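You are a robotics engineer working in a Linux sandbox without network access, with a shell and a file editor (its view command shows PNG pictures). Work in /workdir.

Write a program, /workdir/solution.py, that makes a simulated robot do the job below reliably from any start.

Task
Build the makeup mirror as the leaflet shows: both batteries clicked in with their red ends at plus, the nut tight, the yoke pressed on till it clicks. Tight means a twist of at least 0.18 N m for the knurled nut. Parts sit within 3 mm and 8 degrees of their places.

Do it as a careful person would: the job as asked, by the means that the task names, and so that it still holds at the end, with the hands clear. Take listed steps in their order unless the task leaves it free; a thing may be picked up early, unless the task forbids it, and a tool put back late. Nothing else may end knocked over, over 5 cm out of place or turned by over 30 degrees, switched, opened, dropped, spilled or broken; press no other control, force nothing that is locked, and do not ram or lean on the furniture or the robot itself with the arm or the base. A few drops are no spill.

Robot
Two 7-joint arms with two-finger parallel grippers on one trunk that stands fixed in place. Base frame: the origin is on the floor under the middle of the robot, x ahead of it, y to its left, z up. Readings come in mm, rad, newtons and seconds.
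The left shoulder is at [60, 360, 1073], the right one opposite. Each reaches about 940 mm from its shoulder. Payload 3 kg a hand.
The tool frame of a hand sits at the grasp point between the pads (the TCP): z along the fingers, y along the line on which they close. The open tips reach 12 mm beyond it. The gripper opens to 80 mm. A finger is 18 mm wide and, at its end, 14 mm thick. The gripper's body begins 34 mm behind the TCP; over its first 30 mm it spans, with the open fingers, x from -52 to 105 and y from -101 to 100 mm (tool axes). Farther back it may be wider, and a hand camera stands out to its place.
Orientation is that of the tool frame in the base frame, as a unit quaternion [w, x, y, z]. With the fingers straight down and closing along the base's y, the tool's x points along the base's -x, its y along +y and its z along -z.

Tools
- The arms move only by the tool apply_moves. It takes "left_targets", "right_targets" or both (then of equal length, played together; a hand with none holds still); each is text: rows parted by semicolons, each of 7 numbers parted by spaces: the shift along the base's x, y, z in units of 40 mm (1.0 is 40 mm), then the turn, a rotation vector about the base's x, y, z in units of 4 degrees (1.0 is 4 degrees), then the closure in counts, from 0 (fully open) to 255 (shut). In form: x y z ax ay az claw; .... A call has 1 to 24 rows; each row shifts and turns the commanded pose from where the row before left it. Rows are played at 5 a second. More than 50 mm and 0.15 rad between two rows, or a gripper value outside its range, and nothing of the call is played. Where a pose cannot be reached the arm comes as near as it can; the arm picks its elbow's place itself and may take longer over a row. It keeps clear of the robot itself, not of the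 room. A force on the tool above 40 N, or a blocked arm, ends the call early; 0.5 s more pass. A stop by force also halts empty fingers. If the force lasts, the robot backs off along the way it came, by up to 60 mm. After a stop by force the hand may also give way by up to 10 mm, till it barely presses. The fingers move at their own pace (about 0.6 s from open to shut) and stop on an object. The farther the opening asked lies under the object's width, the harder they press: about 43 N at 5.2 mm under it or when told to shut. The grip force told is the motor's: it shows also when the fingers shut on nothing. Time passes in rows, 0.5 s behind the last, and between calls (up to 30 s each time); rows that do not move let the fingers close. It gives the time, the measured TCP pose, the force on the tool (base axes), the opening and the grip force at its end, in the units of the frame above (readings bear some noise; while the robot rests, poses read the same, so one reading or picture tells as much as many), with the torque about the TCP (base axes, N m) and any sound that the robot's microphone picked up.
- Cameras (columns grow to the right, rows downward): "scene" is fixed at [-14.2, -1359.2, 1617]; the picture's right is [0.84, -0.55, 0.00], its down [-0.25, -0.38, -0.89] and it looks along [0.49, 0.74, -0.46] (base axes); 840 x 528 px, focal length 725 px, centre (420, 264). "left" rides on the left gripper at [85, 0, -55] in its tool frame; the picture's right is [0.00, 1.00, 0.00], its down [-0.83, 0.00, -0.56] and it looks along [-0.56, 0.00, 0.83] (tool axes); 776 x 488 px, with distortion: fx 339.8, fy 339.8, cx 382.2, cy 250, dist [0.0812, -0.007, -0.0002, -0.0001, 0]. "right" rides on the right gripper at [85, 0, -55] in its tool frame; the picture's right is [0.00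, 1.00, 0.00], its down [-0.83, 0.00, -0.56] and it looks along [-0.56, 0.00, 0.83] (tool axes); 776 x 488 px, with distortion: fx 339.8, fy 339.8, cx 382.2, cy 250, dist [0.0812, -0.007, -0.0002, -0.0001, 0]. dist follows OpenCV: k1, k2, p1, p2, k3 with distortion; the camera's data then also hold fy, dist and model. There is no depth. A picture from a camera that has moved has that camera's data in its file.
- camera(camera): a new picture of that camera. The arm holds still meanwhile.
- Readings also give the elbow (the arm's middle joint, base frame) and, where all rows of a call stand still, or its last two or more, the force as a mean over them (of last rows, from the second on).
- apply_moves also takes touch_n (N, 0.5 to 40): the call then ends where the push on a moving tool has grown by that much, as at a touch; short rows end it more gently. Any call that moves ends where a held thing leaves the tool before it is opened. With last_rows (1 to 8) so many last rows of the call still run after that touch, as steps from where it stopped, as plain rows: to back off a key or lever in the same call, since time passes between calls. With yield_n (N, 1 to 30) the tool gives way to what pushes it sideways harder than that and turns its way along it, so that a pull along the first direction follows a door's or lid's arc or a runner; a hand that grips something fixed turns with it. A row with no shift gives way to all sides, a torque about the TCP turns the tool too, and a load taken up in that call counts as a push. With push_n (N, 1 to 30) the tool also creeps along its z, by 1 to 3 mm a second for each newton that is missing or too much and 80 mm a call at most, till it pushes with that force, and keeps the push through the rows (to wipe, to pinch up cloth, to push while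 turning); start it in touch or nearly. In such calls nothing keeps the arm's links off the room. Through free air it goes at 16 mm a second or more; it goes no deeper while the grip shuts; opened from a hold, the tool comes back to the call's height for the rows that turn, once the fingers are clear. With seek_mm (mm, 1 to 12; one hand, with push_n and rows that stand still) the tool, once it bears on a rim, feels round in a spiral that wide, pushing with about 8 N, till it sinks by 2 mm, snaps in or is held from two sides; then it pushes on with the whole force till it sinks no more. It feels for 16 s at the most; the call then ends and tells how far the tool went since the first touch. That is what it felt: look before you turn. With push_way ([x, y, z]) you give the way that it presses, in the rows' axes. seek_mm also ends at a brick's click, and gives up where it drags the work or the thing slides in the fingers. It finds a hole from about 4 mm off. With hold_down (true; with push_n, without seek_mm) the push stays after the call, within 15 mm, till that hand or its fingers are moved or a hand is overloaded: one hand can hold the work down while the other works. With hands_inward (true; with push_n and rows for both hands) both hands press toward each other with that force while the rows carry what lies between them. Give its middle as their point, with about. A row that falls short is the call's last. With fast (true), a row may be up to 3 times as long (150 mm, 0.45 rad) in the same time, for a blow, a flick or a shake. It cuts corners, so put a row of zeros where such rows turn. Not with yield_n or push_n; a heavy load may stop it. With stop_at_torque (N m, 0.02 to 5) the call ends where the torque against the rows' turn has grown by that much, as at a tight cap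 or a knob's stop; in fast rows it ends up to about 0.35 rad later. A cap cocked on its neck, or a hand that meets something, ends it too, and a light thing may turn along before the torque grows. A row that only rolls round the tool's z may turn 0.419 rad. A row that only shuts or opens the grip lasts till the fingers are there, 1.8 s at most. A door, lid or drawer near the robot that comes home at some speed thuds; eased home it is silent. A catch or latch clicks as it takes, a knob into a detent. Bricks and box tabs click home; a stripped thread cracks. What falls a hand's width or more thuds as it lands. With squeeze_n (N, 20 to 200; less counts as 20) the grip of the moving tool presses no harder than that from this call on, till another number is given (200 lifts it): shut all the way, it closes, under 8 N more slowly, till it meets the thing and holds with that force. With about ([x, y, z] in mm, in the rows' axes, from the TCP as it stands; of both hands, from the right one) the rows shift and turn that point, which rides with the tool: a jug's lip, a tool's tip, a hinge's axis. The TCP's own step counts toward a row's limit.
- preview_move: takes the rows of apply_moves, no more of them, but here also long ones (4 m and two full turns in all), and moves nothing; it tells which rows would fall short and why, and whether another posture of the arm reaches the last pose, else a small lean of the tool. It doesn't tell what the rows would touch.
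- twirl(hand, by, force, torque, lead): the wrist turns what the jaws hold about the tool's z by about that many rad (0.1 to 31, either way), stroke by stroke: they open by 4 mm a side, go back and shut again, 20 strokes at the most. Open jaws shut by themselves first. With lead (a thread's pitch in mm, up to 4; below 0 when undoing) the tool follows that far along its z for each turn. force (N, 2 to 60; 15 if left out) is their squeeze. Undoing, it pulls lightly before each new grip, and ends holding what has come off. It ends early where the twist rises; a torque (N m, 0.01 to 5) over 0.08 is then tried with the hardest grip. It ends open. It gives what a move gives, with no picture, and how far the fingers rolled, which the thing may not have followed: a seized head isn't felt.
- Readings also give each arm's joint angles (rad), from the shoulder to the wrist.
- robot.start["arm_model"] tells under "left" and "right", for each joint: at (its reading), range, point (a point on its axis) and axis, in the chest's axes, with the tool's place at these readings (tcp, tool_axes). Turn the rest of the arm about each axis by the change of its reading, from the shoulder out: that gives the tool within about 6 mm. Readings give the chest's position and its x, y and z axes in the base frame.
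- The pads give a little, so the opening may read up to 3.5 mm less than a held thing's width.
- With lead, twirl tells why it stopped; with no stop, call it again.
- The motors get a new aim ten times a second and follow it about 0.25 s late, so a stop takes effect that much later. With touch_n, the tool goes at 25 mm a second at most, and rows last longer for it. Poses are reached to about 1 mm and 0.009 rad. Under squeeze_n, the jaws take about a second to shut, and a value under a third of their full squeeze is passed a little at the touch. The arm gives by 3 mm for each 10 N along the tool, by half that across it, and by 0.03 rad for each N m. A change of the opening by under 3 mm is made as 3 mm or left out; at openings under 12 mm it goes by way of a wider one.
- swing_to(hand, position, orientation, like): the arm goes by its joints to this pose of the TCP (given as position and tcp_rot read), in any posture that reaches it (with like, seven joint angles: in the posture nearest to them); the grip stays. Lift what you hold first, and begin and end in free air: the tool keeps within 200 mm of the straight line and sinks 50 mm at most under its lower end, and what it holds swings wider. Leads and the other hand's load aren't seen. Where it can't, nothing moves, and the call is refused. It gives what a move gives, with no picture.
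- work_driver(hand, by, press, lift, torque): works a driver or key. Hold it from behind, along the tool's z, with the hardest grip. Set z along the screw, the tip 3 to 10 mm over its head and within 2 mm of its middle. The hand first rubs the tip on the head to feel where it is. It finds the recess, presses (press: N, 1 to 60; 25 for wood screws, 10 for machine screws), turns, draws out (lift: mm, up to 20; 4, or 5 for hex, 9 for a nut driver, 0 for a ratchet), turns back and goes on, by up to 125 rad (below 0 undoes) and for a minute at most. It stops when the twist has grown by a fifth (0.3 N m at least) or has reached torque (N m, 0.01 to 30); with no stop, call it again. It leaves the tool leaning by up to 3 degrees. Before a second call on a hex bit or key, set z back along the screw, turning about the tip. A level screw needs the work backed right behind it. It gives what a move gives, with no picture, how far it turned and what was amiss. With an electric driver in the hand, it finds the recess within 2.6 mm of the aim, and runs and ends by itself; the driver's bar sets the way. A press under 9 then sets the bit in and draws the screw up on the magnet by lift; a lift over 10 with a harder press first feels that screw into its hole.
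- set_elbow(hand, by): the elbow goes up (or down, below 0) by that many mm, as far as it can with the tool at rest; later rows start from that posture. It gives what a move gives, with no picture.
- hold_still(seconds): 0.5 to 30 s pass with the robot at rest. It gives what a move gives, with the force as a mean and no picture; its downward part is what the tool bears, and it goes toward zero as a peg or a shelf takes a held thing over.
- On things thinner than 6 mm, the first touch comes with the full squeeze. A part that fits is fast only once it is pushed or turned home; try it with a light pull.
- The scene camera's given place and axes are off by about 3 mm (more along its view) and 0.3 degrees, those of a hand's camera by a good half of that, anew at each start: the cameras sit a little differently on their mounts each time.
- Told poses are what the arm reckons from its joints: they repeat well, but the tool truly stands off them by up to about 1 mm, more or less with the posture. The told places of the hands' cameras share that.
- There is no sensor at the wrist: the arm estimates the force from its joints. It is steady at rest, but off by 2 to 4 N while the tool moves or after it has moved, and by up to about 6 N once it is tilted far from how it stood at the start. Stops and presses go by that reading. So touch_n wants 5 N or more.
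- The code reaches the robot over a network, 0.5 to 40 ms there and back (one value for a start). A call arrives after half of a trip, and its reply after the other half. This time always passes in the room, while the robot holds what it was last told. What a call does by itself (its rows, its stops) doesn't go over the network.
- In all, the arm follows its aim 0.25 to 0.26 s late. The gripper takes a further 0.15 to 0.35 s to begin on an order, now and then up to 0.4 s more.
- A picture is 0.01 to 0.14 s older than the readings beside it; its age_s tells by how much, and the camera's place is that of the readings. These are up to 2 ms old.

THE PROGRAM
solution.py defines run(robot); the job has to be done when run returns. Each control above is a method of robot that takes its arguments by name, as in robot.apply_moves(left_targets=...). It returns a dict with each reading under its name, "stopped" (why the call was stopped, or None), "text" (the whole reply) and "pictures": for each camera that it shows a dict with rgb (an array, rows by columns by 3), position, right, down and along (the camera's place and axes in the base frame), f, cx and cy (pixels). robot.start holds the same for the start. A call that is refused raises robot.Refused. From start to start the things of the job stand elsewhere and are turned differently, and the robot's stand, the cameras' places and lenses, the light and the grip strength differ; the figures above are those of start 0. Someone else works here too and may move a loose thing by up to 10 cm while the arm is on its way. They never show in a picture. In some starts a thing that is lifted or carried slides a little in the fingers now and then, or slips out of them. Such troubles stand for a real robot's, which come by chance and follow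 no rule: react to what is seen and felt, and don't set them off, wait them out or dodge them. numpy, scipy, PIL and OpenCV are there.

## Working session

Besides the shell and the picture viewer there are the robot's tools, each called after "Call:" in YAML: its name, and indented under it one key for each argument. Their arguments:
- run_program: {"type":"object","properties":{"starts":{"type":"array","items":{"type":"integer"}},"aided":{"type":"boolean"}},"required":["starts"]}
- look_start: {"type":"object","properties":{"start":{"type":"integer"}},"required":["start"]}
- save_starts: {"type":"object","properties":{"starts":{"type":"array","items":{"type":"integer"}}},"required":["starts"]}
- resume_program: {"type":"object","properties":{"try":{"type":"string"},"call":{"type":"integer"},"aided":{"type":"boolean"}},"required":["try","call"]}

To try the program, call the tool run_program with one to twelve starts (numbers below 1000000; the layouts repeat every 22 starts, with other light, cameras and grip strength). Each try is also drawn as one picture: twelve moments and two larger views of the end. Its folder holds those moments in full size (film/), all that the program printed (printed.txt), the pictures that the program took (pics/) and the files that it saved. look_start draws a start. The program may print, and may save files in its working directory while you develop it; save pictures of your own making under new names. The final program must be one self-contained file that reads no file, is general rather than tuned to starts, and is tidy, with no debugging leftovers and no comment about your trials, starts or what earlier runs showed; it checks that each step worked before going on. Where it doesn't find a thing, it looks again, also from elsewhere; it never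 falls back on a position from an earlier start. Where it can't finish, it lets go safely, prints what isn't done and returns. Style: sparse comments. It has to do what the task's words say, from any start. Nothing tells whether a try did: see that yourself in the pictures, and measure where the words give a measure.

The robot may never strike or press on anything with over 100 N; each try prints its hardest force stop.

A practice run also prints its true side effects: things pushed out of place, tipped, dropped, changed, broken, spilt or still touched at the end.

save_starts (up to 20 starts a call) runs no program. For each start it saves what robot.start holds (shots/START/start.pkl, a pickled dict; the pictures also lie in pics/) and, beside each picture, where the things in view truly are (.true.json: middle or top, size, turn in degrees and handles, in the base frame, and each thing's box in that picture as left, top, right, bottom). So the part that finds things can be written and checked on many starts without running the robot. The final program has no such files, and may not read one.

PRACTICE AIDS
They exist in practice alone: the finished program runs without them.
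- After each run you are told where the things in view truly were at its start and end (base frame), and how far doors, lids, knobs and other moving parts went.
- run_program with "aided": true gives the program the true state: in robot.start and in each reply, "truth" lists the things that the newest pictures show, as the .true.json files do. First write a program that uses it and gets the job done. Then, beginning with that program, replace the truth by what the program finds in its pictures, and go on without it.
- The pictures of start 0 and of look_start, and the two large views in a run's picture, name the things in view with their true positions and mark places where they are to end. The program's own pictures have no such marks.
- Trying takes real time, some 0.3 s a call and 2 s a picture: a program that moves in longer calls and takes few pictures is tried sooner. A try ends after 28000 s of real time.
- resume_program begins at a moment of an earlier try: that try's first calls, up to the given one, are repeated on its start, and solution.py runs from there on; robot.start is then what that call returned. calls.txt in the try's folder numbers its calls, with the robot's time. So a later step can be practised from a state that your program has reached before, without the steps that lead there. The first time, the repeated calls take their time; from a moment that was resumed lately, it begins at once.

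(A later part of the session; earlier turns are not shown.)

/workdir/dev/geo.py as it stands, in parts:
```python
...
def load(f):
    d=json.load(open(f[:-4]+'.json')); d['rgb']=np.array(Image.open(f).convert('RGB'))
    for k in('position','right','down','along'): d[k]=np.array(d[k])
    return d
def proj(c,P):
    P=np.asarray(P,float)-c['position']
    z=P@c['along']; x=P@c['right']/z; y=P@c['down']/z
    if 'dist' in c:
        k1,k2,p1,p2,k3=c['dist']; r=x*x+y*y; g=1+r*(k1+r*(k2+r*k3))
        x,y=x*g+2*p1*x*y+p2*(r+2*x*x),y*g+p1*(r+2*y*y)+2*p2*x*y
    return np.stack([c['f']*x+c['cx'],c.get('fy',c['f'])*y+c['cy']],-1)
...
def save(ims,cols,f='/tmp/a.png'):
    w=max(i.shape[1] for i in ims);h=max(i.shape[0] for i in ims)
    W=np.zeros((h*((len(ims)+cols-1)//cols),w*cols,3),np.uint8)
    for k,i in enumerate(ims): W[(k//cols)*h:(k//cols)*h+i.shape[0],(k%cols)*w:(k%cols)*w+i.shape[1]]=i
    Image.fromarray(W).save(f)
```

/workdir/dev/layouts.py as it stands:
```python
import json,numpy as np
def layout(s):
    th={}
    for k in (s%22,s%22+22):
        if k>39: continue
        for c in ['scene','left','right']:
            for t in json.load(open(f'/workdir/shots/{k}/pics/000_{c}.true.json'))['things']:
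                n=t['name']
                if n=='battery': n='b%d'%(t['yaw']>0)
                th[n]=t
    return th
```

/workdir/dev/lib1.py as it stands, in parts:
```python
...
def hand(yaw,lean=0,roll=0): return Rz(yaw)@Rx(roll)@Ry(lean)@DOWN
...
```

View /tmp/a.png

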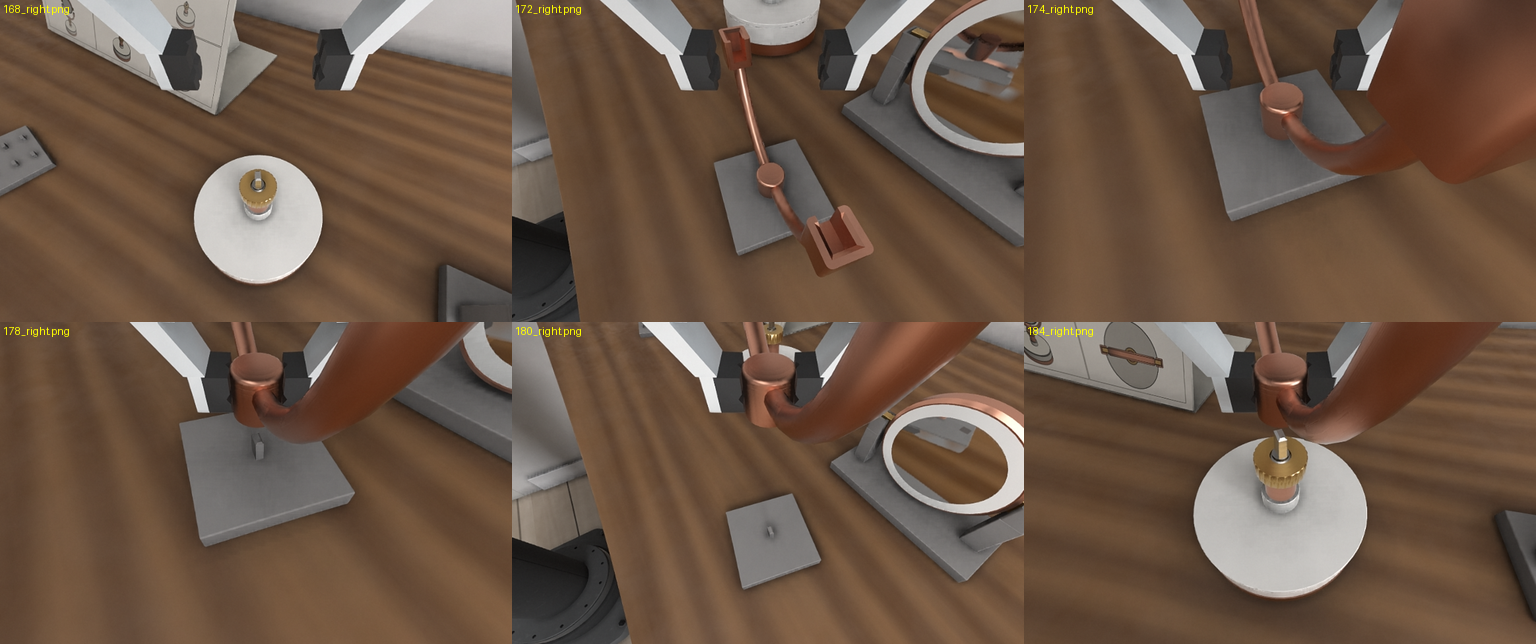

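```bash
cd /workdir
cat > dev/vis0.py <<'E'
import math
import cv2
import numpy as np
from scipy.spatial.transform import Rotation as Rot

X, Y, Z = np.eye(3)


def turn(axis, degrees):
    return Rot.from_rotvec(np.radians(degrees) * np.asarray(axis, float)).as_matrix()


def frame(position=(0, 0, 0), rotation=np.eye(3)):
    T = np.eye(4)
    T[:3, :3], T[:3, 3] = rotation, position
    return T


def apply(T, points):
    return points @ T[:3, :3].T + T[:3, 3]


def unit(v):
    return v / np.maximum(np.linalg.norm(v, axis=-1, keepdims=True), 1e-9)


def line(a, b, spacing):
    a, b = np.asarray(a, float), np.asarray(b, float)
    n = max(2, round(np.linalg.norm(b - a) / spacing))
    share = (np.arange(n) + 1) / (n + 1)
    return a + share[:, None] * (b - a), np.tile(unit(b - a), (n, 1))


class Cylinder:
    def __init__(self, a, b, radius, edges="abs", solid=True):
        self.a, self.b, self.radius, self.shown, self.solid = np.array(a, float), np.array(b, float), radius, edges, solid
        self.length = np.linalg.norm(self.b - self.a)
        self.axis = (self.b - self.a) / self.length

    def edges(self, eye, spacing):
        away = eye - self.a
        away = away - (away @ self.axis) * self.axis + 1e-6
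        e1 = unit(away)
        e2 = np.cross(self.axis, e1)
        angle = np.linspace(0, 2 * np.pi, int(np.clip(2 * np.pi * self.radius / spacing, 16, 90)), endpoint=False)
        cos, sin = np.cos(angle)[:, None], np.sin(angle)[:, None]
        for key, end in (("a", self.a), ("b", self.b)):
            if key in self.shown:
                yield end + self.radius * (cos * e1 + sin * e2), cos * e2 - sin * e1
        near = self.radius / np.linalg.norm(away)
        if "s" in self.shown and near < 0.9:
            for side in (-1, 1):
                offset = self.radius * (near * e1 + side * math.sqrt(1 - near ** 2) * e2)
                yield line(self.a + offset, self.b + offset, spacing)

    def span(self, origin, rays, shrink):
        origin = origin - self.a
        height, climb = origin @ self.axis, rays @ self.axis + 1e-9
        o, d = origin - height * self.axis, rays - climb[:, None] * self.axis
        dd, od = (d * d).sum(1) + 1e-9, d @ o
        root = od ** 2 - dd * (o @ o - (self.radius - shrink) ** 2)
        half = np.sqrt(np.maximum(root, 0))
        ends = np.sort([(shrink - height) / climb, (self.length - shrink - height) / climb], axis=0)
        return np.maximum((-od - half) / dd, ends[0]), np.minimum((-od + half) / dd, ends[1])


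class Box:
    def __init__(self, xs, ys, zs, edges="xyz", solid=True):
        self.limits, self.shown, self.solid = np.sort(np.array([xs, ys, zs], float)), edges, solid

    def edges(self, eye, spacing):
        for axis, key in enumerate("xyz"):
            if key in self.shown:
                i, j = (axis + 1) % 3, (axis + 2) % 3
                for u in set(self.limits[i]):
                    for v in set(self.limits[j]):
                        ends = np.zeros((2, 3))
                        ends[:, axis], ends[:, i], ends[:, j] = self.limits[axis], u, v
                        yield line(*ends, spacing)

    def span(self, origin, rays, shrink):
        t = np.sort([(self.limits[:, 0] + shrink - origin) / (rays + 1e-9),
                     (self.limits[:, 1] - shrink - origin) / (rays + 1e-9)], axis=0)
        return t[0].max(1), t[1].min(1)


def hidden(solids, T, eye, points, shrink):
    back = np.linalg.inv(T)
    origin = apply(back, eye)
    rays = apply(back, points) - origin
    blocked = np.zeros(len(points), bool)
    for solid in solids:
        if solid.solid:
            enter, leave = solid.span(origin, rays, shrink)
            blocked |= (leave > np.maximum(enter, 0)) & (enter < 1)
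    return blocked


def post(radius, low, high, edges="abs", solid=True):
    return Cylinder((0, 0, low), (0, 0, high), radius, edges, solid)


def circle(radius, height):
    return post(radius, height - 1, height, "b", False)


SIDES = (-1, 1)
ROD = [post(5.5, 16, 76, "s"), post(6, 76, 92, "s"), post(5, 92, 94, "")]
BLADE = [Box((-4.5, 4.5), (-2.5, 2.5), (94, 109))]
MARKS = [box for s in SIDES for box in (
    Box((34, 44), (27 * s - 0.9, 27 * s + 0.9), (16.2, 16.2), "x", False),
    Box((38.1, 39.9), (27 * s - 5, 27 * s + 5), (16.2, 16.2), "y", False),
    Box((-45, -34), (27 * s - 0.9, 27 * s + 0.9), (16.2, 16.2), "x", False))]
HOLDERS = [Box((17 * e, 29.5 * e), (27 * s - 10.5, 27 * s + 10.5), (16, 32), "") for s in SIDES for e in SIDES]
BASE = [post(65, 0, 16, "b"), circle(58, 16)] + MARKS + HOLDERS + ROD + BLADE
COVER = [post(65, 0, 27, "bs"), post(13.5, 27, 39, "bs"), circle(6.3, 39)]
COLUMN = [post(11, 0, 25), circle(6.3, 25)]
NUT = [post(16, 0, 12), circle(6, 12)]
BATTERY = [Cylinder((-25, 0, 0), (11.5, 0, 0), 7), Cylinder((11.5, 0, 0), (24, 0, 0), 7, "bs")]


def arc(degrees):
    return 68 * math.sin(math.radians(degrees)), 0, 83 - 68 * math.cos(math.radians(degrees))


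YOKE = ([post(10.5, 0, 21)] + [Box((60 * s, 76.5 * s), (-8.5, 8.5), (70, 91)) for s in SIDES]
        + [Cylinder(arc(s * a), arc(s * (a + 10)), 4.5, "s") for s in SIDES for a in range(10, 80, 10)])
HEAD = [Cylinder((0, -5, 0), (0, 5, 0), 58), Cylinder((0, -8, 0), (0, 8, 0), 54, "ab"), Cylinder((0, -8, 0), (0, 8, 0), 45, "ab", False)] + [
    Box((58 * s, 72 * s), (-4, 4), (-6, 6)) for s in SIDES]


def outline(solids, T, eye, spacing):
    local = apply(np.linalg.inv(T), eye)
    points, tangents = (np.concatenate(v) for v in zip(*[e for s in solids for e in s.edges(local, spacing)]))
    seen = ~hidden(solids, np.eye(4), local, points, 0.25)
    return points[seen], tangents[seen]
E
cat > /tmp/ov.py <<'E'
import sys; sys.path.insert(0,'/workdir/dev')
from geo import *; from vis0 import *
def ov(f,items,size=500,pad=1.15,up=None):
    c=load(f); P=np.concatenate([apply(T,outline(m,T,c['position'],1.5)[0]) for m,T in items]); q=proj(c,P)
    q=q[(q[:,0]>0)&(q[:,0]<776)&(q[:,1]>0)&(q[:,1]<488)]
    m=(q.min(0)+q.max(0))/2; k=size/((q.max(0)-q.min(0)).max()*pad)
    M=np.array([[-k,0,size/2+k*m[0]],[0,-k,size/2+k*m[1]]])
    im=cv2.warpAffine(c['rgb'],M,(size,size),flags=cv2.INTER_CUBIC)
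    for p in q@M[:,:2].T+M[:,2]: cv2.circle(im,(int(round(p[0])),int(round(p[1]))),1,(0,255,0),-1)
    return im
D='/workdir/runs/003_start11/pics/'; D4='/workdir/runs/004_start11/pics/'
if __name__=='__main__':
  save([ov(D+'049_right.png',[(COVER,frame((500,-159,740)))]),ov(D+'033_left.png',[(COLUMN,frame((675,206,740)))]),ov(D+'035_left.png',[(NUT,frame((576,224,740)))]),
  ov(D+'053_right.png',[(YOKE,frame((542,-436,752),turn(Z,-104)))]),ov(D+'061_right.png',[(HEAD,frame((704,-482,813),turn(Z,-88)))]),ov(D4+'052_right.png',[(HEAD,frame((684,-482,872),turn(Z,-88)))])],3)
E
python3 /tmp/ov.py
```

```text
(no output)
```

View /tmp/a.png

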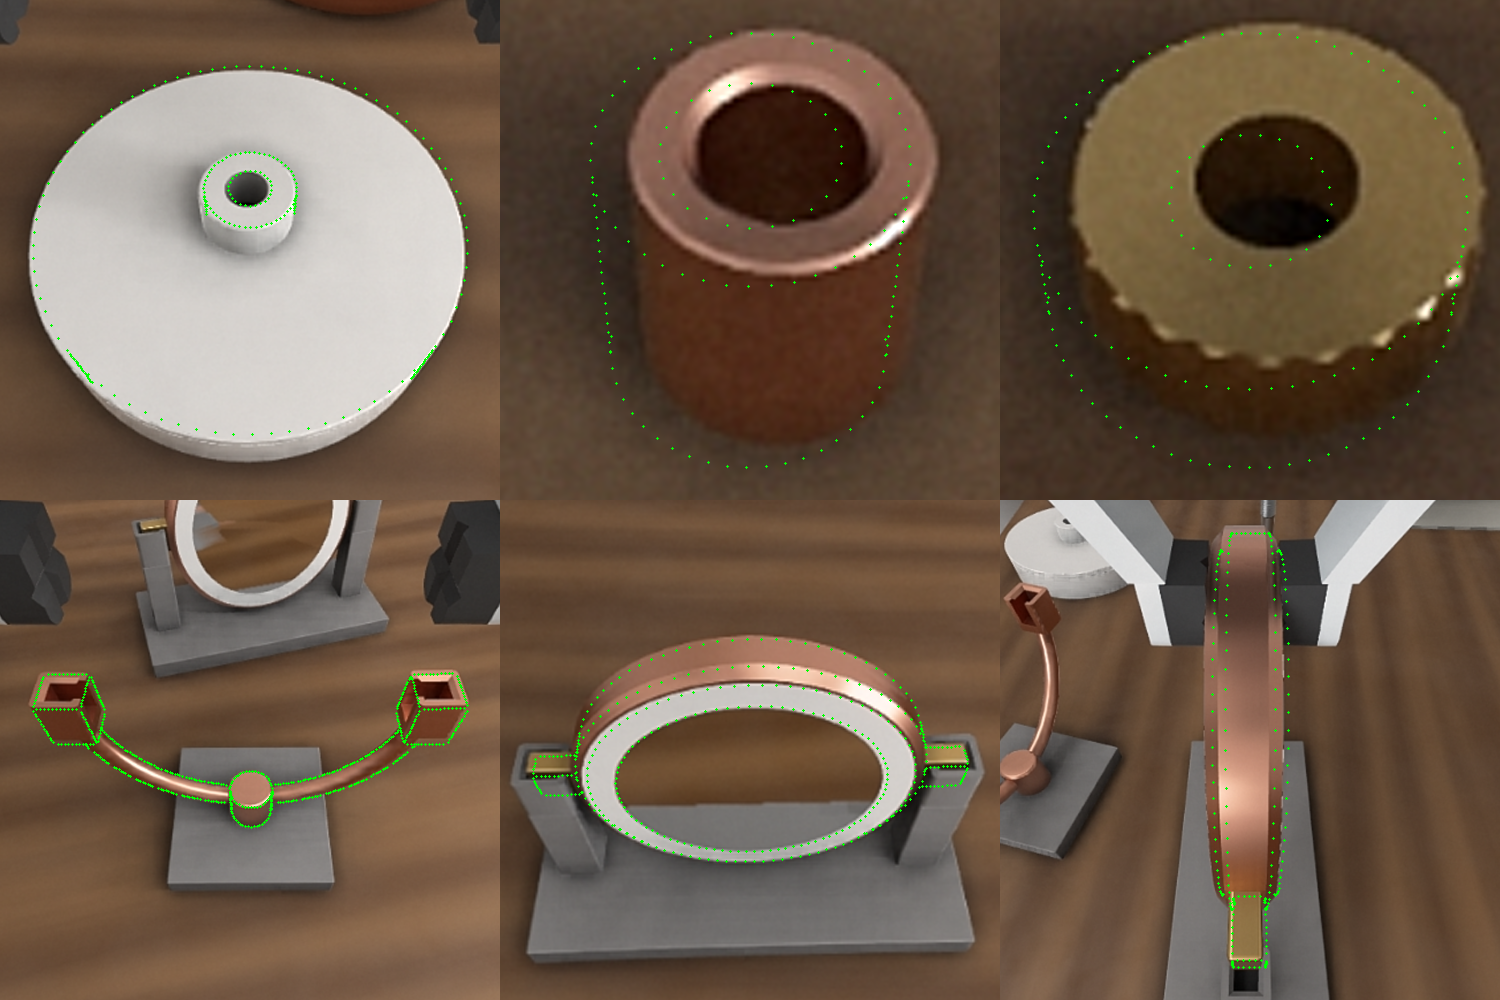

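```bash
cd /workdir; ls; ls dev runs; cat dev/lib1.py
```

```text
dev
pics
runs
shots
solution.py
start0
dev:
geo.py
layouts.py
lib0.py
lib1.py
mont.py
vis0.py

runs:
003_start11
004_start11
005_start11
006_start11
007_start11
008_start11
009_start11
010_start11
011_start11
012_start11
import numpy as np, cv2, math
from scipy.spatial.transform import Rotation as Rot
DOWN=np.array([[-1.,0,0],[0,1,0],[0,0,-1]])
def Rz(d): return Rot.from_euler('z',d,degrees=True).as_matrix()
def Ry(d): return Rot.from_euler('y',d,degrees=True).as_matrix()
def Rx(d): return Rot.from_euler('x',d,degrees=True).as_matrix()
CAM=np.array([85.,0,-55]); LOOK=np.array([-0.5635,0,0.8261]); UP=np.array([0,0,1.])
def hand(yaw,lean=0,roll=0): return Rz(yaw)@Rx(roll)@Ry(lean)@DOWN
def claw(w): return int(round(255*(1-w/80)))
def tr(r,name): return [(t['centre'],t['yaw'],t['tilt']) for t in r['truth'] if t['name']==name]
def extra(r): return [l for l in r['text'].split('\n') if not l.startswith(('left','right','chest','time','head pan','stops so'))]
class Arm:
    def __init__(s,robot,h,grip=0):
        s.r=robot; s.h=h; s.last=robot.start; s.grip=grip; s.cmd=s.pose()
    def pose(s):
        q=s.last[s.h+'_tcp_rot']
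        return np.array(s.last[s.h+'_position'],float),Rot.from_quat([q[1],q[2],q[3],q[0]]).as_matrix()
    def rep(s,tag=''):
        l=s.last;h=s.h
        print(tag,l['time_s'],l[h+'_position'],'F',l[h+'_ft_force'],'T',l[h+'_wrist_torque'],'w',l[h+'_grip_width'],l[h+'_finger_force'],[e[:90] for e in extra(l)])
    def move(s,p=None,R=None,w=None,step=40,astep=7,rows=1,**kw):
        p0,R0=s.cmd
        p=p0 if p is None else np.array(p,float); R=R0 if R is None else R
        if w is not None: s.grip=claw(w)
        d=p-p0; a=np.degrees(Rot.from_matrix(R@R0.T).as_rotvec())
        n=max(rows,math.ceil(np.linalg.norm(d)/step),math.ceil(np.linalg.norm(a)/astep))
        row=' '.join('%.4f'%v for v in list(d/40/n)+list(a/4/n))+' %d'%s.grip
        s.cmd=(p,R)
        while n>0:
            k=min(n,24); n-=k
            s.last=s.r.apply_moves(**{s.h+'_targets':';'.join([row]*k)},**kw)
            if s.last['stopped']: break
        if s.last['stopped'] or 'push_n' in kw or 'yield_n' in kw: s.cmd=s.pose()
        else:
            m,Rm=s.pose(); s.cmd=(m+np.clip(p-m,-1,1),R if np.linalg.norm(Rot.from_matrix(R@Rm.T).as_rotvec())<0.012 else Rm)
        return s.last
    def by(s,d,**kw): return s.move(s.cmd[0]+d,**kw)
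    def snap(s): return s.r.camera(camera=s.h)
    def go(s,p,R=None,**kw):
        R=s.cmd[1] if R is None else R
        s.move(p,R,**kw)
        for i in range(2):
            if s.last['stopped']: break
            if np.linalg.norm(s.cmd[0]-p)>0.2 or np.abs(s.cmd[1]-R).max()>1e-3: s.move(p,R)
    def do(s,name,**kw):
        s.last=getattr(s.r,name)(hand=s.h,**kw); s.cmd=s.pose()
```

```bash
cd /workdir; cat dev/vis0.py; cat dev/geo.py; cat dev/layouts.py; cat dev/mont.py; cat /tmp/ov.py
```

```text
import math
import cv2
import numpy as np
from scipy.spatial.transform import Rotation as Rot

X, Y, Z = np.eye(3)


def turn(axis, degrees):
    return Rot.from_rotvec(np.radians(degrees) * np.asarray(axis, float)).as_matrix()


def frame(position=(0, 0, 0), rotation=np.eye(3)):
    T = np.eye(4)
    T[:3, :3], T[:3, 3] = rotation, position
    return T


def apply(T, points):
    return points @ T[:3, :3].T + T[:3, 3]


def unit(v):
    return v / np.maximum(np.linalg.norm(v, axis=-1, keepdims=True), 1e-9)


def line(a, b, spacing):
    a, b = np.asarray(a, float), np.asarray(b, float)
    n = max(2, round(np.linalg.norm(b - a) / spacing))
    share = (np.arange(n) + 1) / (n + 1)
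    return a + share[:, None] * (b - a), np.tile(unit(b - a), (n, 1))


class Cylinder:
    def __init__(self, a, b, radius, edges="abs", solid=True):
        self.a, self.b, self.radius, self.shown, self.solid = np.array(a, float), np.array(b, float), radius, edges, solid
        self.length = np.linalg.norm(self.b - self.a)
        self.axis = (self.b - self.a) / self.length

    def edges(self, eye, spacing):
        away = eye - self.a
        away = away - (away @ self.axis) * self.axis + 1e-6
        e1 = unit(away)
        e2 = np.cross(self.axis, e1)
        angle = np.linspace(0, 2 * np.pi, int(np.clip(2 * np.pi * self.radius / spacing, 16, 90)), endpoint=False)
        cos, sin = np.cos(angle)[:, None], np.sin(angle)[:, None]
        for key, end in (("a", self.a), ("b", self.b)):
            if key in self.shown:
                yield end + self.radius * (cos * e1 + sin * e2), cos * e2 - sin * e1
        near = self.radius / np.linalg.norm(away)
        if "s" in self.shown and near < 0.9:
            for side in (-1, 1):
                offset = self.radius * (near * e1 + side * math.sqrt(1 - near ** 2) * e2)
                yield line(self.a + offset, self.b + offset, spacing)

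    def span(self, origin, rays, shrink):
        origin = origin - self.a
        height, climb = origin @ self.axis, rays @ self.axis + 1e-9
        o, d = origin - height * self.axis, rays - climb[:, None] * self.axis
        dd, od = (d * d).sum(1) + 1e-9, d @ o
        root = od ** 2 - dd * (o @ o - (self.radius - shrink) ** 2)
        half = np.sqrt(np.maximum(root, 0))
        ends = np.sort([(shrink - height) / climb, (self.length - shrink - height) / climb], axis=0)
        return np.maximum((-od - half) / dd, ends[0]), np.minimum((-od + half) / dd, ends[1])


class Box:
    def __init__(self, xs, ys, zs, edges="xyz", solid=True):
        self.limits, self.shown, self.solid = np.sort(np.array([xs, ys, zs], float)), edges, solid

    def edges(self, eye, spacing):
        for axis, key in enumerate("xyz"):
            if key in self.shown:
                i, j = (axis + 1) % 3, (axis + 2) % 3
                for u in set(self.limits[i]):
                    for v in set(self.limits[j]):
                        ends = np.zeros((2, 3))
                        ends[:, axis], ends[:, i], ends[:, j] = self.limits[axis], u, v
                        yield line(*ends, spacing)

    def span(self, origin, rays, shrink):
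        t = np.sort([(self.limits[:, 0] + shrink - origin) / (rays + 1e-9),
                     (self.limits[:, 1] - shrink - origin) / (rays + 1e-9)], axis=0)
        return t[0].max(1), t[1].min(1)


def hidden(solids, T, eye, points, shrink):
    back = np.linalg.inv(T)
    origin = apply(back, eye)
    rays = apply(back, points) - origin
    blocked = np.zeros(len(points), bool)
    for solid in solids:
        if solid.solid:
            enter, leave = solid.span(origin, rays, shrink)
            blocked |= (leave > np.maximum(enter, 0)) & (enter < 1)
    return blocked


def post(radius, low, high, edges="abs", solid=True):
    return Cylinder((0, 0, low), (0, 0, high), radius, edges, solid)


def circle(radius, height):
    return post(radius, height - 1, height, "b", False)


SIDES = (-1, 1)
ROD = [post(5.5, 16, 76, "s"), post(6, 76, 92, "s"), post(5, 92, 94, "")]
BLADE = [Box((-4.5, 4.5), (-2.5, 2.5), (94, 109))]
MARKS = [box for s in SIDES for box in (
    Box((34, 44), (27 * s - 0.9, 27 * s + 0.9), (16.2, 16.2), "x", False),
    Box((38.1, 39.9), (27 * s - 5, 27 * s + 5), (16.2, 16.2), "y", False),
    Box((-45, -34), (27 * s - 0.9, 27 * s + 0.9), (16.2, 16.2), "x", False))]
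HOLDERS = [Box((17 * e, 29.5 * e), (27 * s - 10.5, 27 * s + 10.5), (16, 32), "") for s in SIDES for e in SIDES]
BASE = [post(65, 0, 16, "b"), circle(58, 16)] + MARKS + HOLDERS + ROD + BLADE
COVER = [post(65, 0, 27, "bs"), post(13.5, 27, 39, "bs"), circle(6.3, 39)]
COLUMN = [post(11, 0, 25), circle(6.3, 25)]
NUT = [post(16, 0, 12), circle(6, 12)]
BATTERY = [Cylinder((-25, 0, 0), (11.5, 0, 0), 7), Cylinder((11.5, 0, 0), (24, 0, 0), 7, "bs")]


def arc(degrees):
    return 68 * math.sin(math.radians(degrees)), 0, 83 - 68 * math.cos(math.radians(degrees))


YOKE = ([post(10.5, 0, 21)] + [Box((60 * s, 76.5 * s), (-8.5, 8.5), (70, 91)) for s in SIDES]
        + [Cylinder(arc(s * a), arc(s * (a + 10)), 4.5, "s") for s in SIDES for a in range(10, 80, 10)])
HEAD = [Cylinder((0, -5, 0), (0, 5, 0), 58), Cylinder((0, -8, 0), (0, 8, 0), 54, "ab"), Cylinder((0, -8, 0), (0, 8, 0), 45, "ab", False)] + [
    Box((58 * s, 72 * s), (-4, 4), (-6, 6)) for s in SIDES]


def outline(solids, T, eye, spacing):
    local = apply(np.linalg.inv(T), eye)
    points, tangents = (np.concatenate(v) for v in zip(*[e for s in solids for e in s.edges(local, spacing)]))
    seen = ~hidden(solids, np.eye(4), local, points, 0.25)
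    return points[seen], tangents[seen]
import numpy as np, cv2, json, glob
from PIL import Image, ImageDraw
def load(f):
    d=json.load(open(f[:-4]+'.json')); d['rgb']=np.array(Image.open(f).convert('RGB'))
    for k in('position','right','down','along'): d[k]=np.array(d[k])
    return d
def proj(c,P):
    P=np.asarray(P,float)-c['position']
    z=P@c['along']; x=P@c['right']/z; y=P@c['down']/z
    if 'dist' in c:
        k1,k2,p1,p2,k3=c['dist']; r=x*x+y*y; g=1+r*(k1+r*(k2+r*k3))
        x,y=x*g+2*p1*x*y+p2*(r+2*x*x),y*g+p1*(r+2*y*y)+2*p2*x*y
    return np.stack([c['f']*x+c['cx'],c.get('fy',c['f'])*y+c['cy']],-1)
def ortho(c,o,ex,ey,half,res,off=0.0):
    hx,hy=(half,half) if np.isscalar(half) else half
    u=np.arange(-hx,hx+1e-6,res); v=np.arange(-hy,hy+1e-6,res)
    P=np.array(o,float)+u[None,:,None]*np.array(ex)-v[:,None,None]*np.array(ey)
    q=(proj(c,P)+off).astype(np.float32)
    return cv2.remap(c['rgb'],q[...,0],q[...,1],cv2.INTER_CUBIC)
def grid(im,half,res,step=10,label=''):
    hx,hy=(half,half) if np.isscalar(half) else half
    im=Image.fromarray(im).convert('RGB'); d=ImageDraw.Draw(im,'RGBA')
    for k in range(-int(hx//step),int(hx//step)+1):
        x=(k*step+hx)/res; d.line([(x,0),(x,im.height)],fill=(0,255,255,70)); d.text((x+1,0),str(k*step),fill=(255,255,0))
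    for k in range(-int(hy//step),int(hy//step)+1):
        y=(hy-k*step)/res; d.line([(0,y),(im.width,y)],fill=(0,255,255,70)); d.text((0,y+1),str(k*step),fill=(255,255,0))
    d.text((30,14),label,fill=(255,0,255))
    return np.array(im)
def axes(yaw):
    a=np.radians(yaw); return np.array([np.cos(a),np.sin(a),0]),np.array([-np.sin(a),np.cos(a),0]),np.array([0,0,1.])
def save(ims,cols,f='/tmp/a.png'):
    w=max(i.shape[1] for i in ims);h=max(i.shape[0] for i in ims)
    W=np.zeros((h*((len(ims)+cols-1)//cols),w*cols,3),np.uint8)
    for k,i in enumerate(ims): W[(k//cols)*h:(k//cols)*h+i.shape[0],(k%cols)*w:(k%cols)*w+i.shape[1]]=i
    Image.fromarray(W).save(f)
import json,numpy as np
def layout(s):
    th={}
    for k in (s%22,s%22+22):
        if k>39: continue
        for c in ['scene','left','right']:
            for t in json.load(open(f'/workdir/shots/{k}/pics/000_{c}.true.json'))['things']:
                n=t['name']
                if n=='battery': n='b%d'%(t['yaw']>0)
                th[n]=t
    return th
import sys,glob,os
from PIL import Image,ImageDraw
def mont(files,out,cols=2,scale=1.0,rot=False,crop=None):
    ims=[]
    for f in files:
        im=Image.open(f).convert('RGB')
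        if crop: im=im.crop(crop)
        if rot: im=im.rotate(180)
        if scale!=1: im=im.resize((int(im.width*scale),int(im.height*scale)),Image.LANCZOS)
        ImageDraw.Draw(im).text((3,3),os.path.basename(f),fill=(255,255,0))
        ims.append(im)
    w=max(i.width for i in ims);h=max(i.height for i in ims)
    W=Image.new('RGB',(w*cols,h*((len(ims)+cols-1)//cols)))
    for k,i in enumerate(ims): W.paste(i,((k%cols)*w,(k//cols)*h))
    W.save(out)
if __name__=='__main__':
    import argparse
    a=argparse.ArgumentParser();a.add_argument('f',nargs='+');a.add_argument('-c',type=int,default=2);a.add_argument('-s',type=float,default=1);a.add_argument('-r',action='store_true');a.add_argument('-o',default='/tmp/a.png');a.add_argument('-k',default=None)
    a=a.parse_args(); mont(a.f,a.o,a.c,a.s,a.r,tuple(map(int,a.k.split(','))) if a.k else None)
import sys; sys.path.insert(0,'/workdir/dev')
from geo import *; from vis0 import *
def ov(f,items,size=500,pad=1.15,up=None):
    c=load(f); P=np.concatenate([apply(T,outline(m,T,c['position'],1.5)[0]) for m,T in items]); q=proj(c,P)
    q=q[(q[:,0]>0)&(q[:,0]<776)&(q[:,1]>0)&(q[:,1]<488)]
    m=(q.min(0)+q.max(0))/2; k=size/((q.max(0)-q.min(0)).max()*pad)
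    M=np.array([[-k,0,size/2+k*m[0]],[0,-k,size/2+k*m[1]]])
    im=cv2.warpAffine(c['rgb'],M,(size,size),flags=cv2.INTER_CUBIC)
    for p in q@M[:,:2].T+M[:,2]: cv2.circle(im,(int(round(p[0])),int(round(p[1]))),1,(0,255,0),-1)
    return im
D='/workdir/runs/003_start11/pics/'; D4='/workdir/runs/004_start11/pics/'
if __name__=='__main__':
  save([ov(D+'049_right.png',[(COVER,frame((500,-159,740)))]),ov(D+'033_left.png',[(COLUMN,frame((675,206,740)))]),ov(D+'035_left.png',[(NUT,frame((576,224,740)))]),
  ov(D+'053_right.png',[(YOKE,frame((542,-436,752),turn(Z,-104)))]),ov(D+'061_right.png',[(HEAD,frame((704,-482,813),turn(Z,-88)))]),ov(D4+'052_right.png',[(HEAD,frame((684,-482,872),turn(Z,-88)))])],3)
```

View /workdir/start0/pics/000_scene.png

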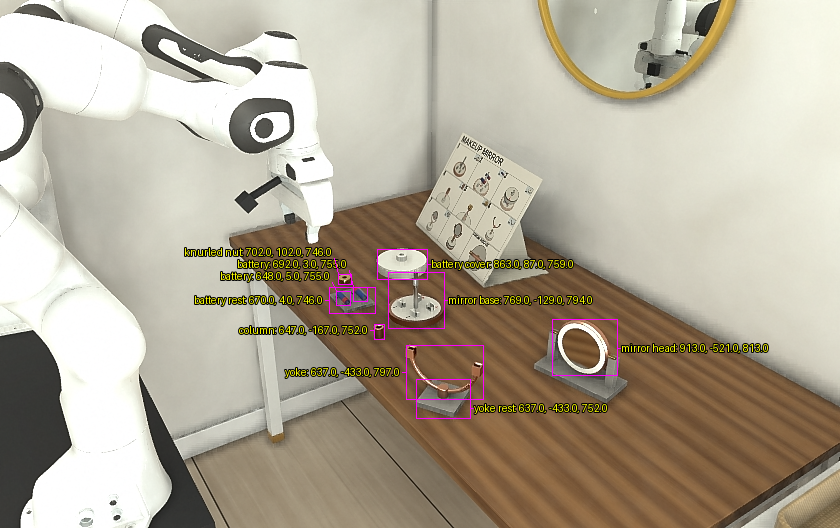

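```bash
cd /workdir; ls shots/0 shots/0/pics; cat shots/0/pics/000_right.json; echo; cat shots/0/pics/000_right.true.json | head -80; ls runs/003_start11/pics | wc -l; ls runs/003_start11/pics | head; python3 - <<'E'
import sys; sys.path.insert(0,'dev')
from layouts import *
for s in range(22):
    L=layout(s)
    print(s,' '.join('%s(%d,%d,%d)'%(n.split()[-1][:5] if n!='mirror rest' and n!='yoke rest' else n[0]+'r',L[n]['centre'][0],L[n]['centre'][1],L[n]['yaw']) for n in ['mirror base','battery rest','battery cover','column','knurled nut','yoke','mirror head','mirror leaflet'] if n in L))
E
```

```text
shots/0:
pics
start.pkl

shots/0/pics:
000_left.json
000_left.png
000_left.true.json
000_right.json
000_right.png
000_right.true.json
000_scene.json
000_scene.png
000_scene.true.json
{"position": [360.6, -257.1, 1146.1], "right": [-0.0001, 1.0, -0.0011], "down": [0.8258, 0.0007, 0.564], "along": [0.564, -0.0008, -0.8258], "f": 339.8, "cx": 382.2, "cy": 250.0, "fy": 339.8, "dist": [0.0812, -0.007, -0.0002, -0.0001, 0], "model": "radial", "age_s": 0.038}
{"time_s": 0.0, "things": [{"name": "mirror base", "centre": [769.0, -129.0, 794.0], "size": [130.0, 130.0, 109.0], "yaw": 3.0, "tilt": 0, "foot_top_z": [740.0, 849.0], "box": [420, 287, 503, 376]}, {"name": "battery cover", "centre": [863.0, 87.0, 759.0], "size": [130.0, 130.0, 39.0], "yaw": 119.0, "tilt": 0, "foot_top_z": [740.0, 779.0], "box": [549, 330, 627, 388]}, {"name": "column", "centre": [647.0, -167.0, 752.0], "size": [22.0, 22.0, 25.0], "yaw": -60.0, "tilt": 0, "foot_top_z": [740.0, 765.0], "box": [435, 250, 453, 272]}, {"name": "mirror head", "centre": [913.0, -521.0, 813.0], "size": [144.0, 16.0, 116.0], "yaw": -76.0, "tilt": 0, "foot_top_z": [755.0, 871.0], "box": [192, 380, 266, 451]}, {"name": "battery",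 "centre": [648.0, 5.0, 755.0], "size": [50.0, 14.0, 14.0], "yaw": -93.0, "tilt": 9, "foot_top_z": [747.0, 763.0], "box": [548, 257, 590, 269]}, {"name": "battery", "centre": [692.0, 3.0, 755.0], "size": [50.0, 14.0, 14.0], "yaw": 87.0, "tilt": 9, "foot_top_z": [747.0, 763.0], "box": [538, 282, 577, 292]}, {"name": "knurled nut", "centre": [702.0, 102.0, 746.0], "size": [32.0, 32.0, 12.0], "yaw": 33.0, "tilt": 0, "foot_top_z": [740.0, 752.0], "box": [608, 278, 637, 300]}, {"name": "yoke", "centre": [637.0, -433.0, 797.0], "size": [153.0, 22.0, 91.0], "yaw": -58.0, "tilt": 0, "foot_top_z": [752.0, 843.0], "box": [182, 249, 290, 329]}, {"name": "battery rest", "centre": [670.0, 4.0, 746.0], "size": [90.0, 80.0, 13.0], "yaw": -93.0, "tilt": 0, "foot_top_z": [740.0, 753.0], "box": [520, 245, 604, 294]}, {"name": "yoke rest", "centre": [637.0, -433.0, 752.0], "size": [80.0, 80.0, 25.0], "yaw": -58.0, "tilt": 0, "foot_top_z": [740.0, 765.0], "box": [214, 218, 298, 286]}]}58
000_left.json
000_left.png
000_right.json
000_right.png
000_scene.json
000_scene.png
002_left.json
002_left.png
004_left.json
004_left.png
0 base(769,-129,3) rest(670,4,-93) cover(863,87,119) colum(647,-167,-60) nut(702,102,33) yoke(637,-433,-58) head(913,-521,-76)
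1 base(669,-235,-49) rest(597,-58,-98) cover(739,-45,89) colum(512,-134,14) nut(547,40,-175) yoke(644,-562,-73) head(798,-518,-57)
2 base(740,-76,-114) rest(507,12,-94) cover(643,217,168) colum(597,-88,-48) nut(756,86,45) yoke(582,-342,-100) head(770,-533,-81)
3 base(674,-212,-101) rest(574,-18,-90) cover(723,17,-101) colum(566,-121,26) nut(590,173,-120) yoke(596,-417,-103) head(774,-492,-81)
4 base(767,-266,-167) rest(600,10,-103) cover(770,29,-105) colum(610,-154,-73) nut(738,306,-164) yoke(613,-415,-116) head(787,-490,-59) leafl(987,81,-92)
5 base(666,-227,-177) rest(618,-59,-86) cover(837,-140,-176) colum(763,-1,67) nut(753,88,-50) yoke(733,-456,-106) head(953,-515,-89)
6 base(791,-170,149) rest(642,78,-82) cover(853,37,128) colum(664,167,-121) nut(654,258,-157) yoke(625,-434,-86) head(960,-403,-62)
7 base(783,-191,-130) rest(680,32,-53) cover(680,264,67) colum(785,50,140) nut(548,128,151) yoke(582,-273,-78) head(837,-406,-69) leafl(967,179,-100)
8 base(692,-198,173) rest(548,-6,-106) cover(755,148,139) colum(738,-12,-43) nut(677,328,160) yoke(633,-388,-59) head(838,-478,-123)
9 base(770,76,-2) rest(576,50,-78) cover(753,308,-115) colum(672,-52,-177) nut(594,298,47) yoke(586,-416,-89) head(730,-387,-94)
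10 base(738,-208,2) rest(593,14,-94) cover(781,87,95) colum(643,-235,101) nut(667,197,63) yoke(610,-363,-118) head(847,-400,-98)
11 base(691,-214,-147) rest(607,106,-106) cover(500,-159,17) colum(675,206,72) nut(576,224,-29) yoke(542,-436,-104) head(704,-482,-88) leafl(918,128,-95)
12 base(698,-190,-177) rest(648,89,-119) cover(699,260,-6) colum(637,-59,-178) nut(525,221,68) yoke(525,-286,-98) head(695,-435,-62)
13 base(781,-97,-90) rest(653,43,-62) cover(860,74,101) colum(631,170,-17) nut(678,314,-11) yoke(627,-371,-58) head(842,-460,-58)
14 base(772,-267,180) rest(711,52,-126) cover(603,-152,-88) colum(784,-86,49) nut(562,210,111) yoke(629,-481,-60) head(831,-477,-90) leafl(931,174,-104)
15 base(641,-152,-47) rest(552,35,-79) cover(662,231,-174) colum(655,125,28) nut(535,229,130) yoke(609,-336,-109) head(774,-482,-65) leafl(972,-47,-74)
16 base(803,-191,-25) rest(670,5,-81) cover(805,113,173) colum(594,-128,48) nut(693,161,55) yoke(696,-512,-107) head(883,-429,-120)
17 base(808,-117,-160) rest(631,47,-67) cover(803,77,129) colum(684,318,145) nut(736,289,11) yoke(615,-342,-104) head(894,-333,-116)
18 base(715,-262,-121) rest(697,-51,-126) cover(728,106,170) colum(622,82,12) nut(621,222,83) yoke(667,-481,-88) head(841,-520,-79)
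19 base(777,-179,-93) rest(609,52,-63) cover(776,5,-39) colum(749,159,-171) nut(670,221,-30) yoke(573,-418,-90) head(775,-379,-102)
20 base(704,-151,-80) rest(628,41,-112) cover(631,263,-31) colum(730,2,-144) nut(779,102,-126) yoke(651,-500,-59) head(816,-497,-88)
21 base(733,-159,57) rest(693,76,-105) cover(718,243,43) colum(535,231,47) nut(546,159,-25) yoke(618,-383,-73) head(750,-467,-80)
```

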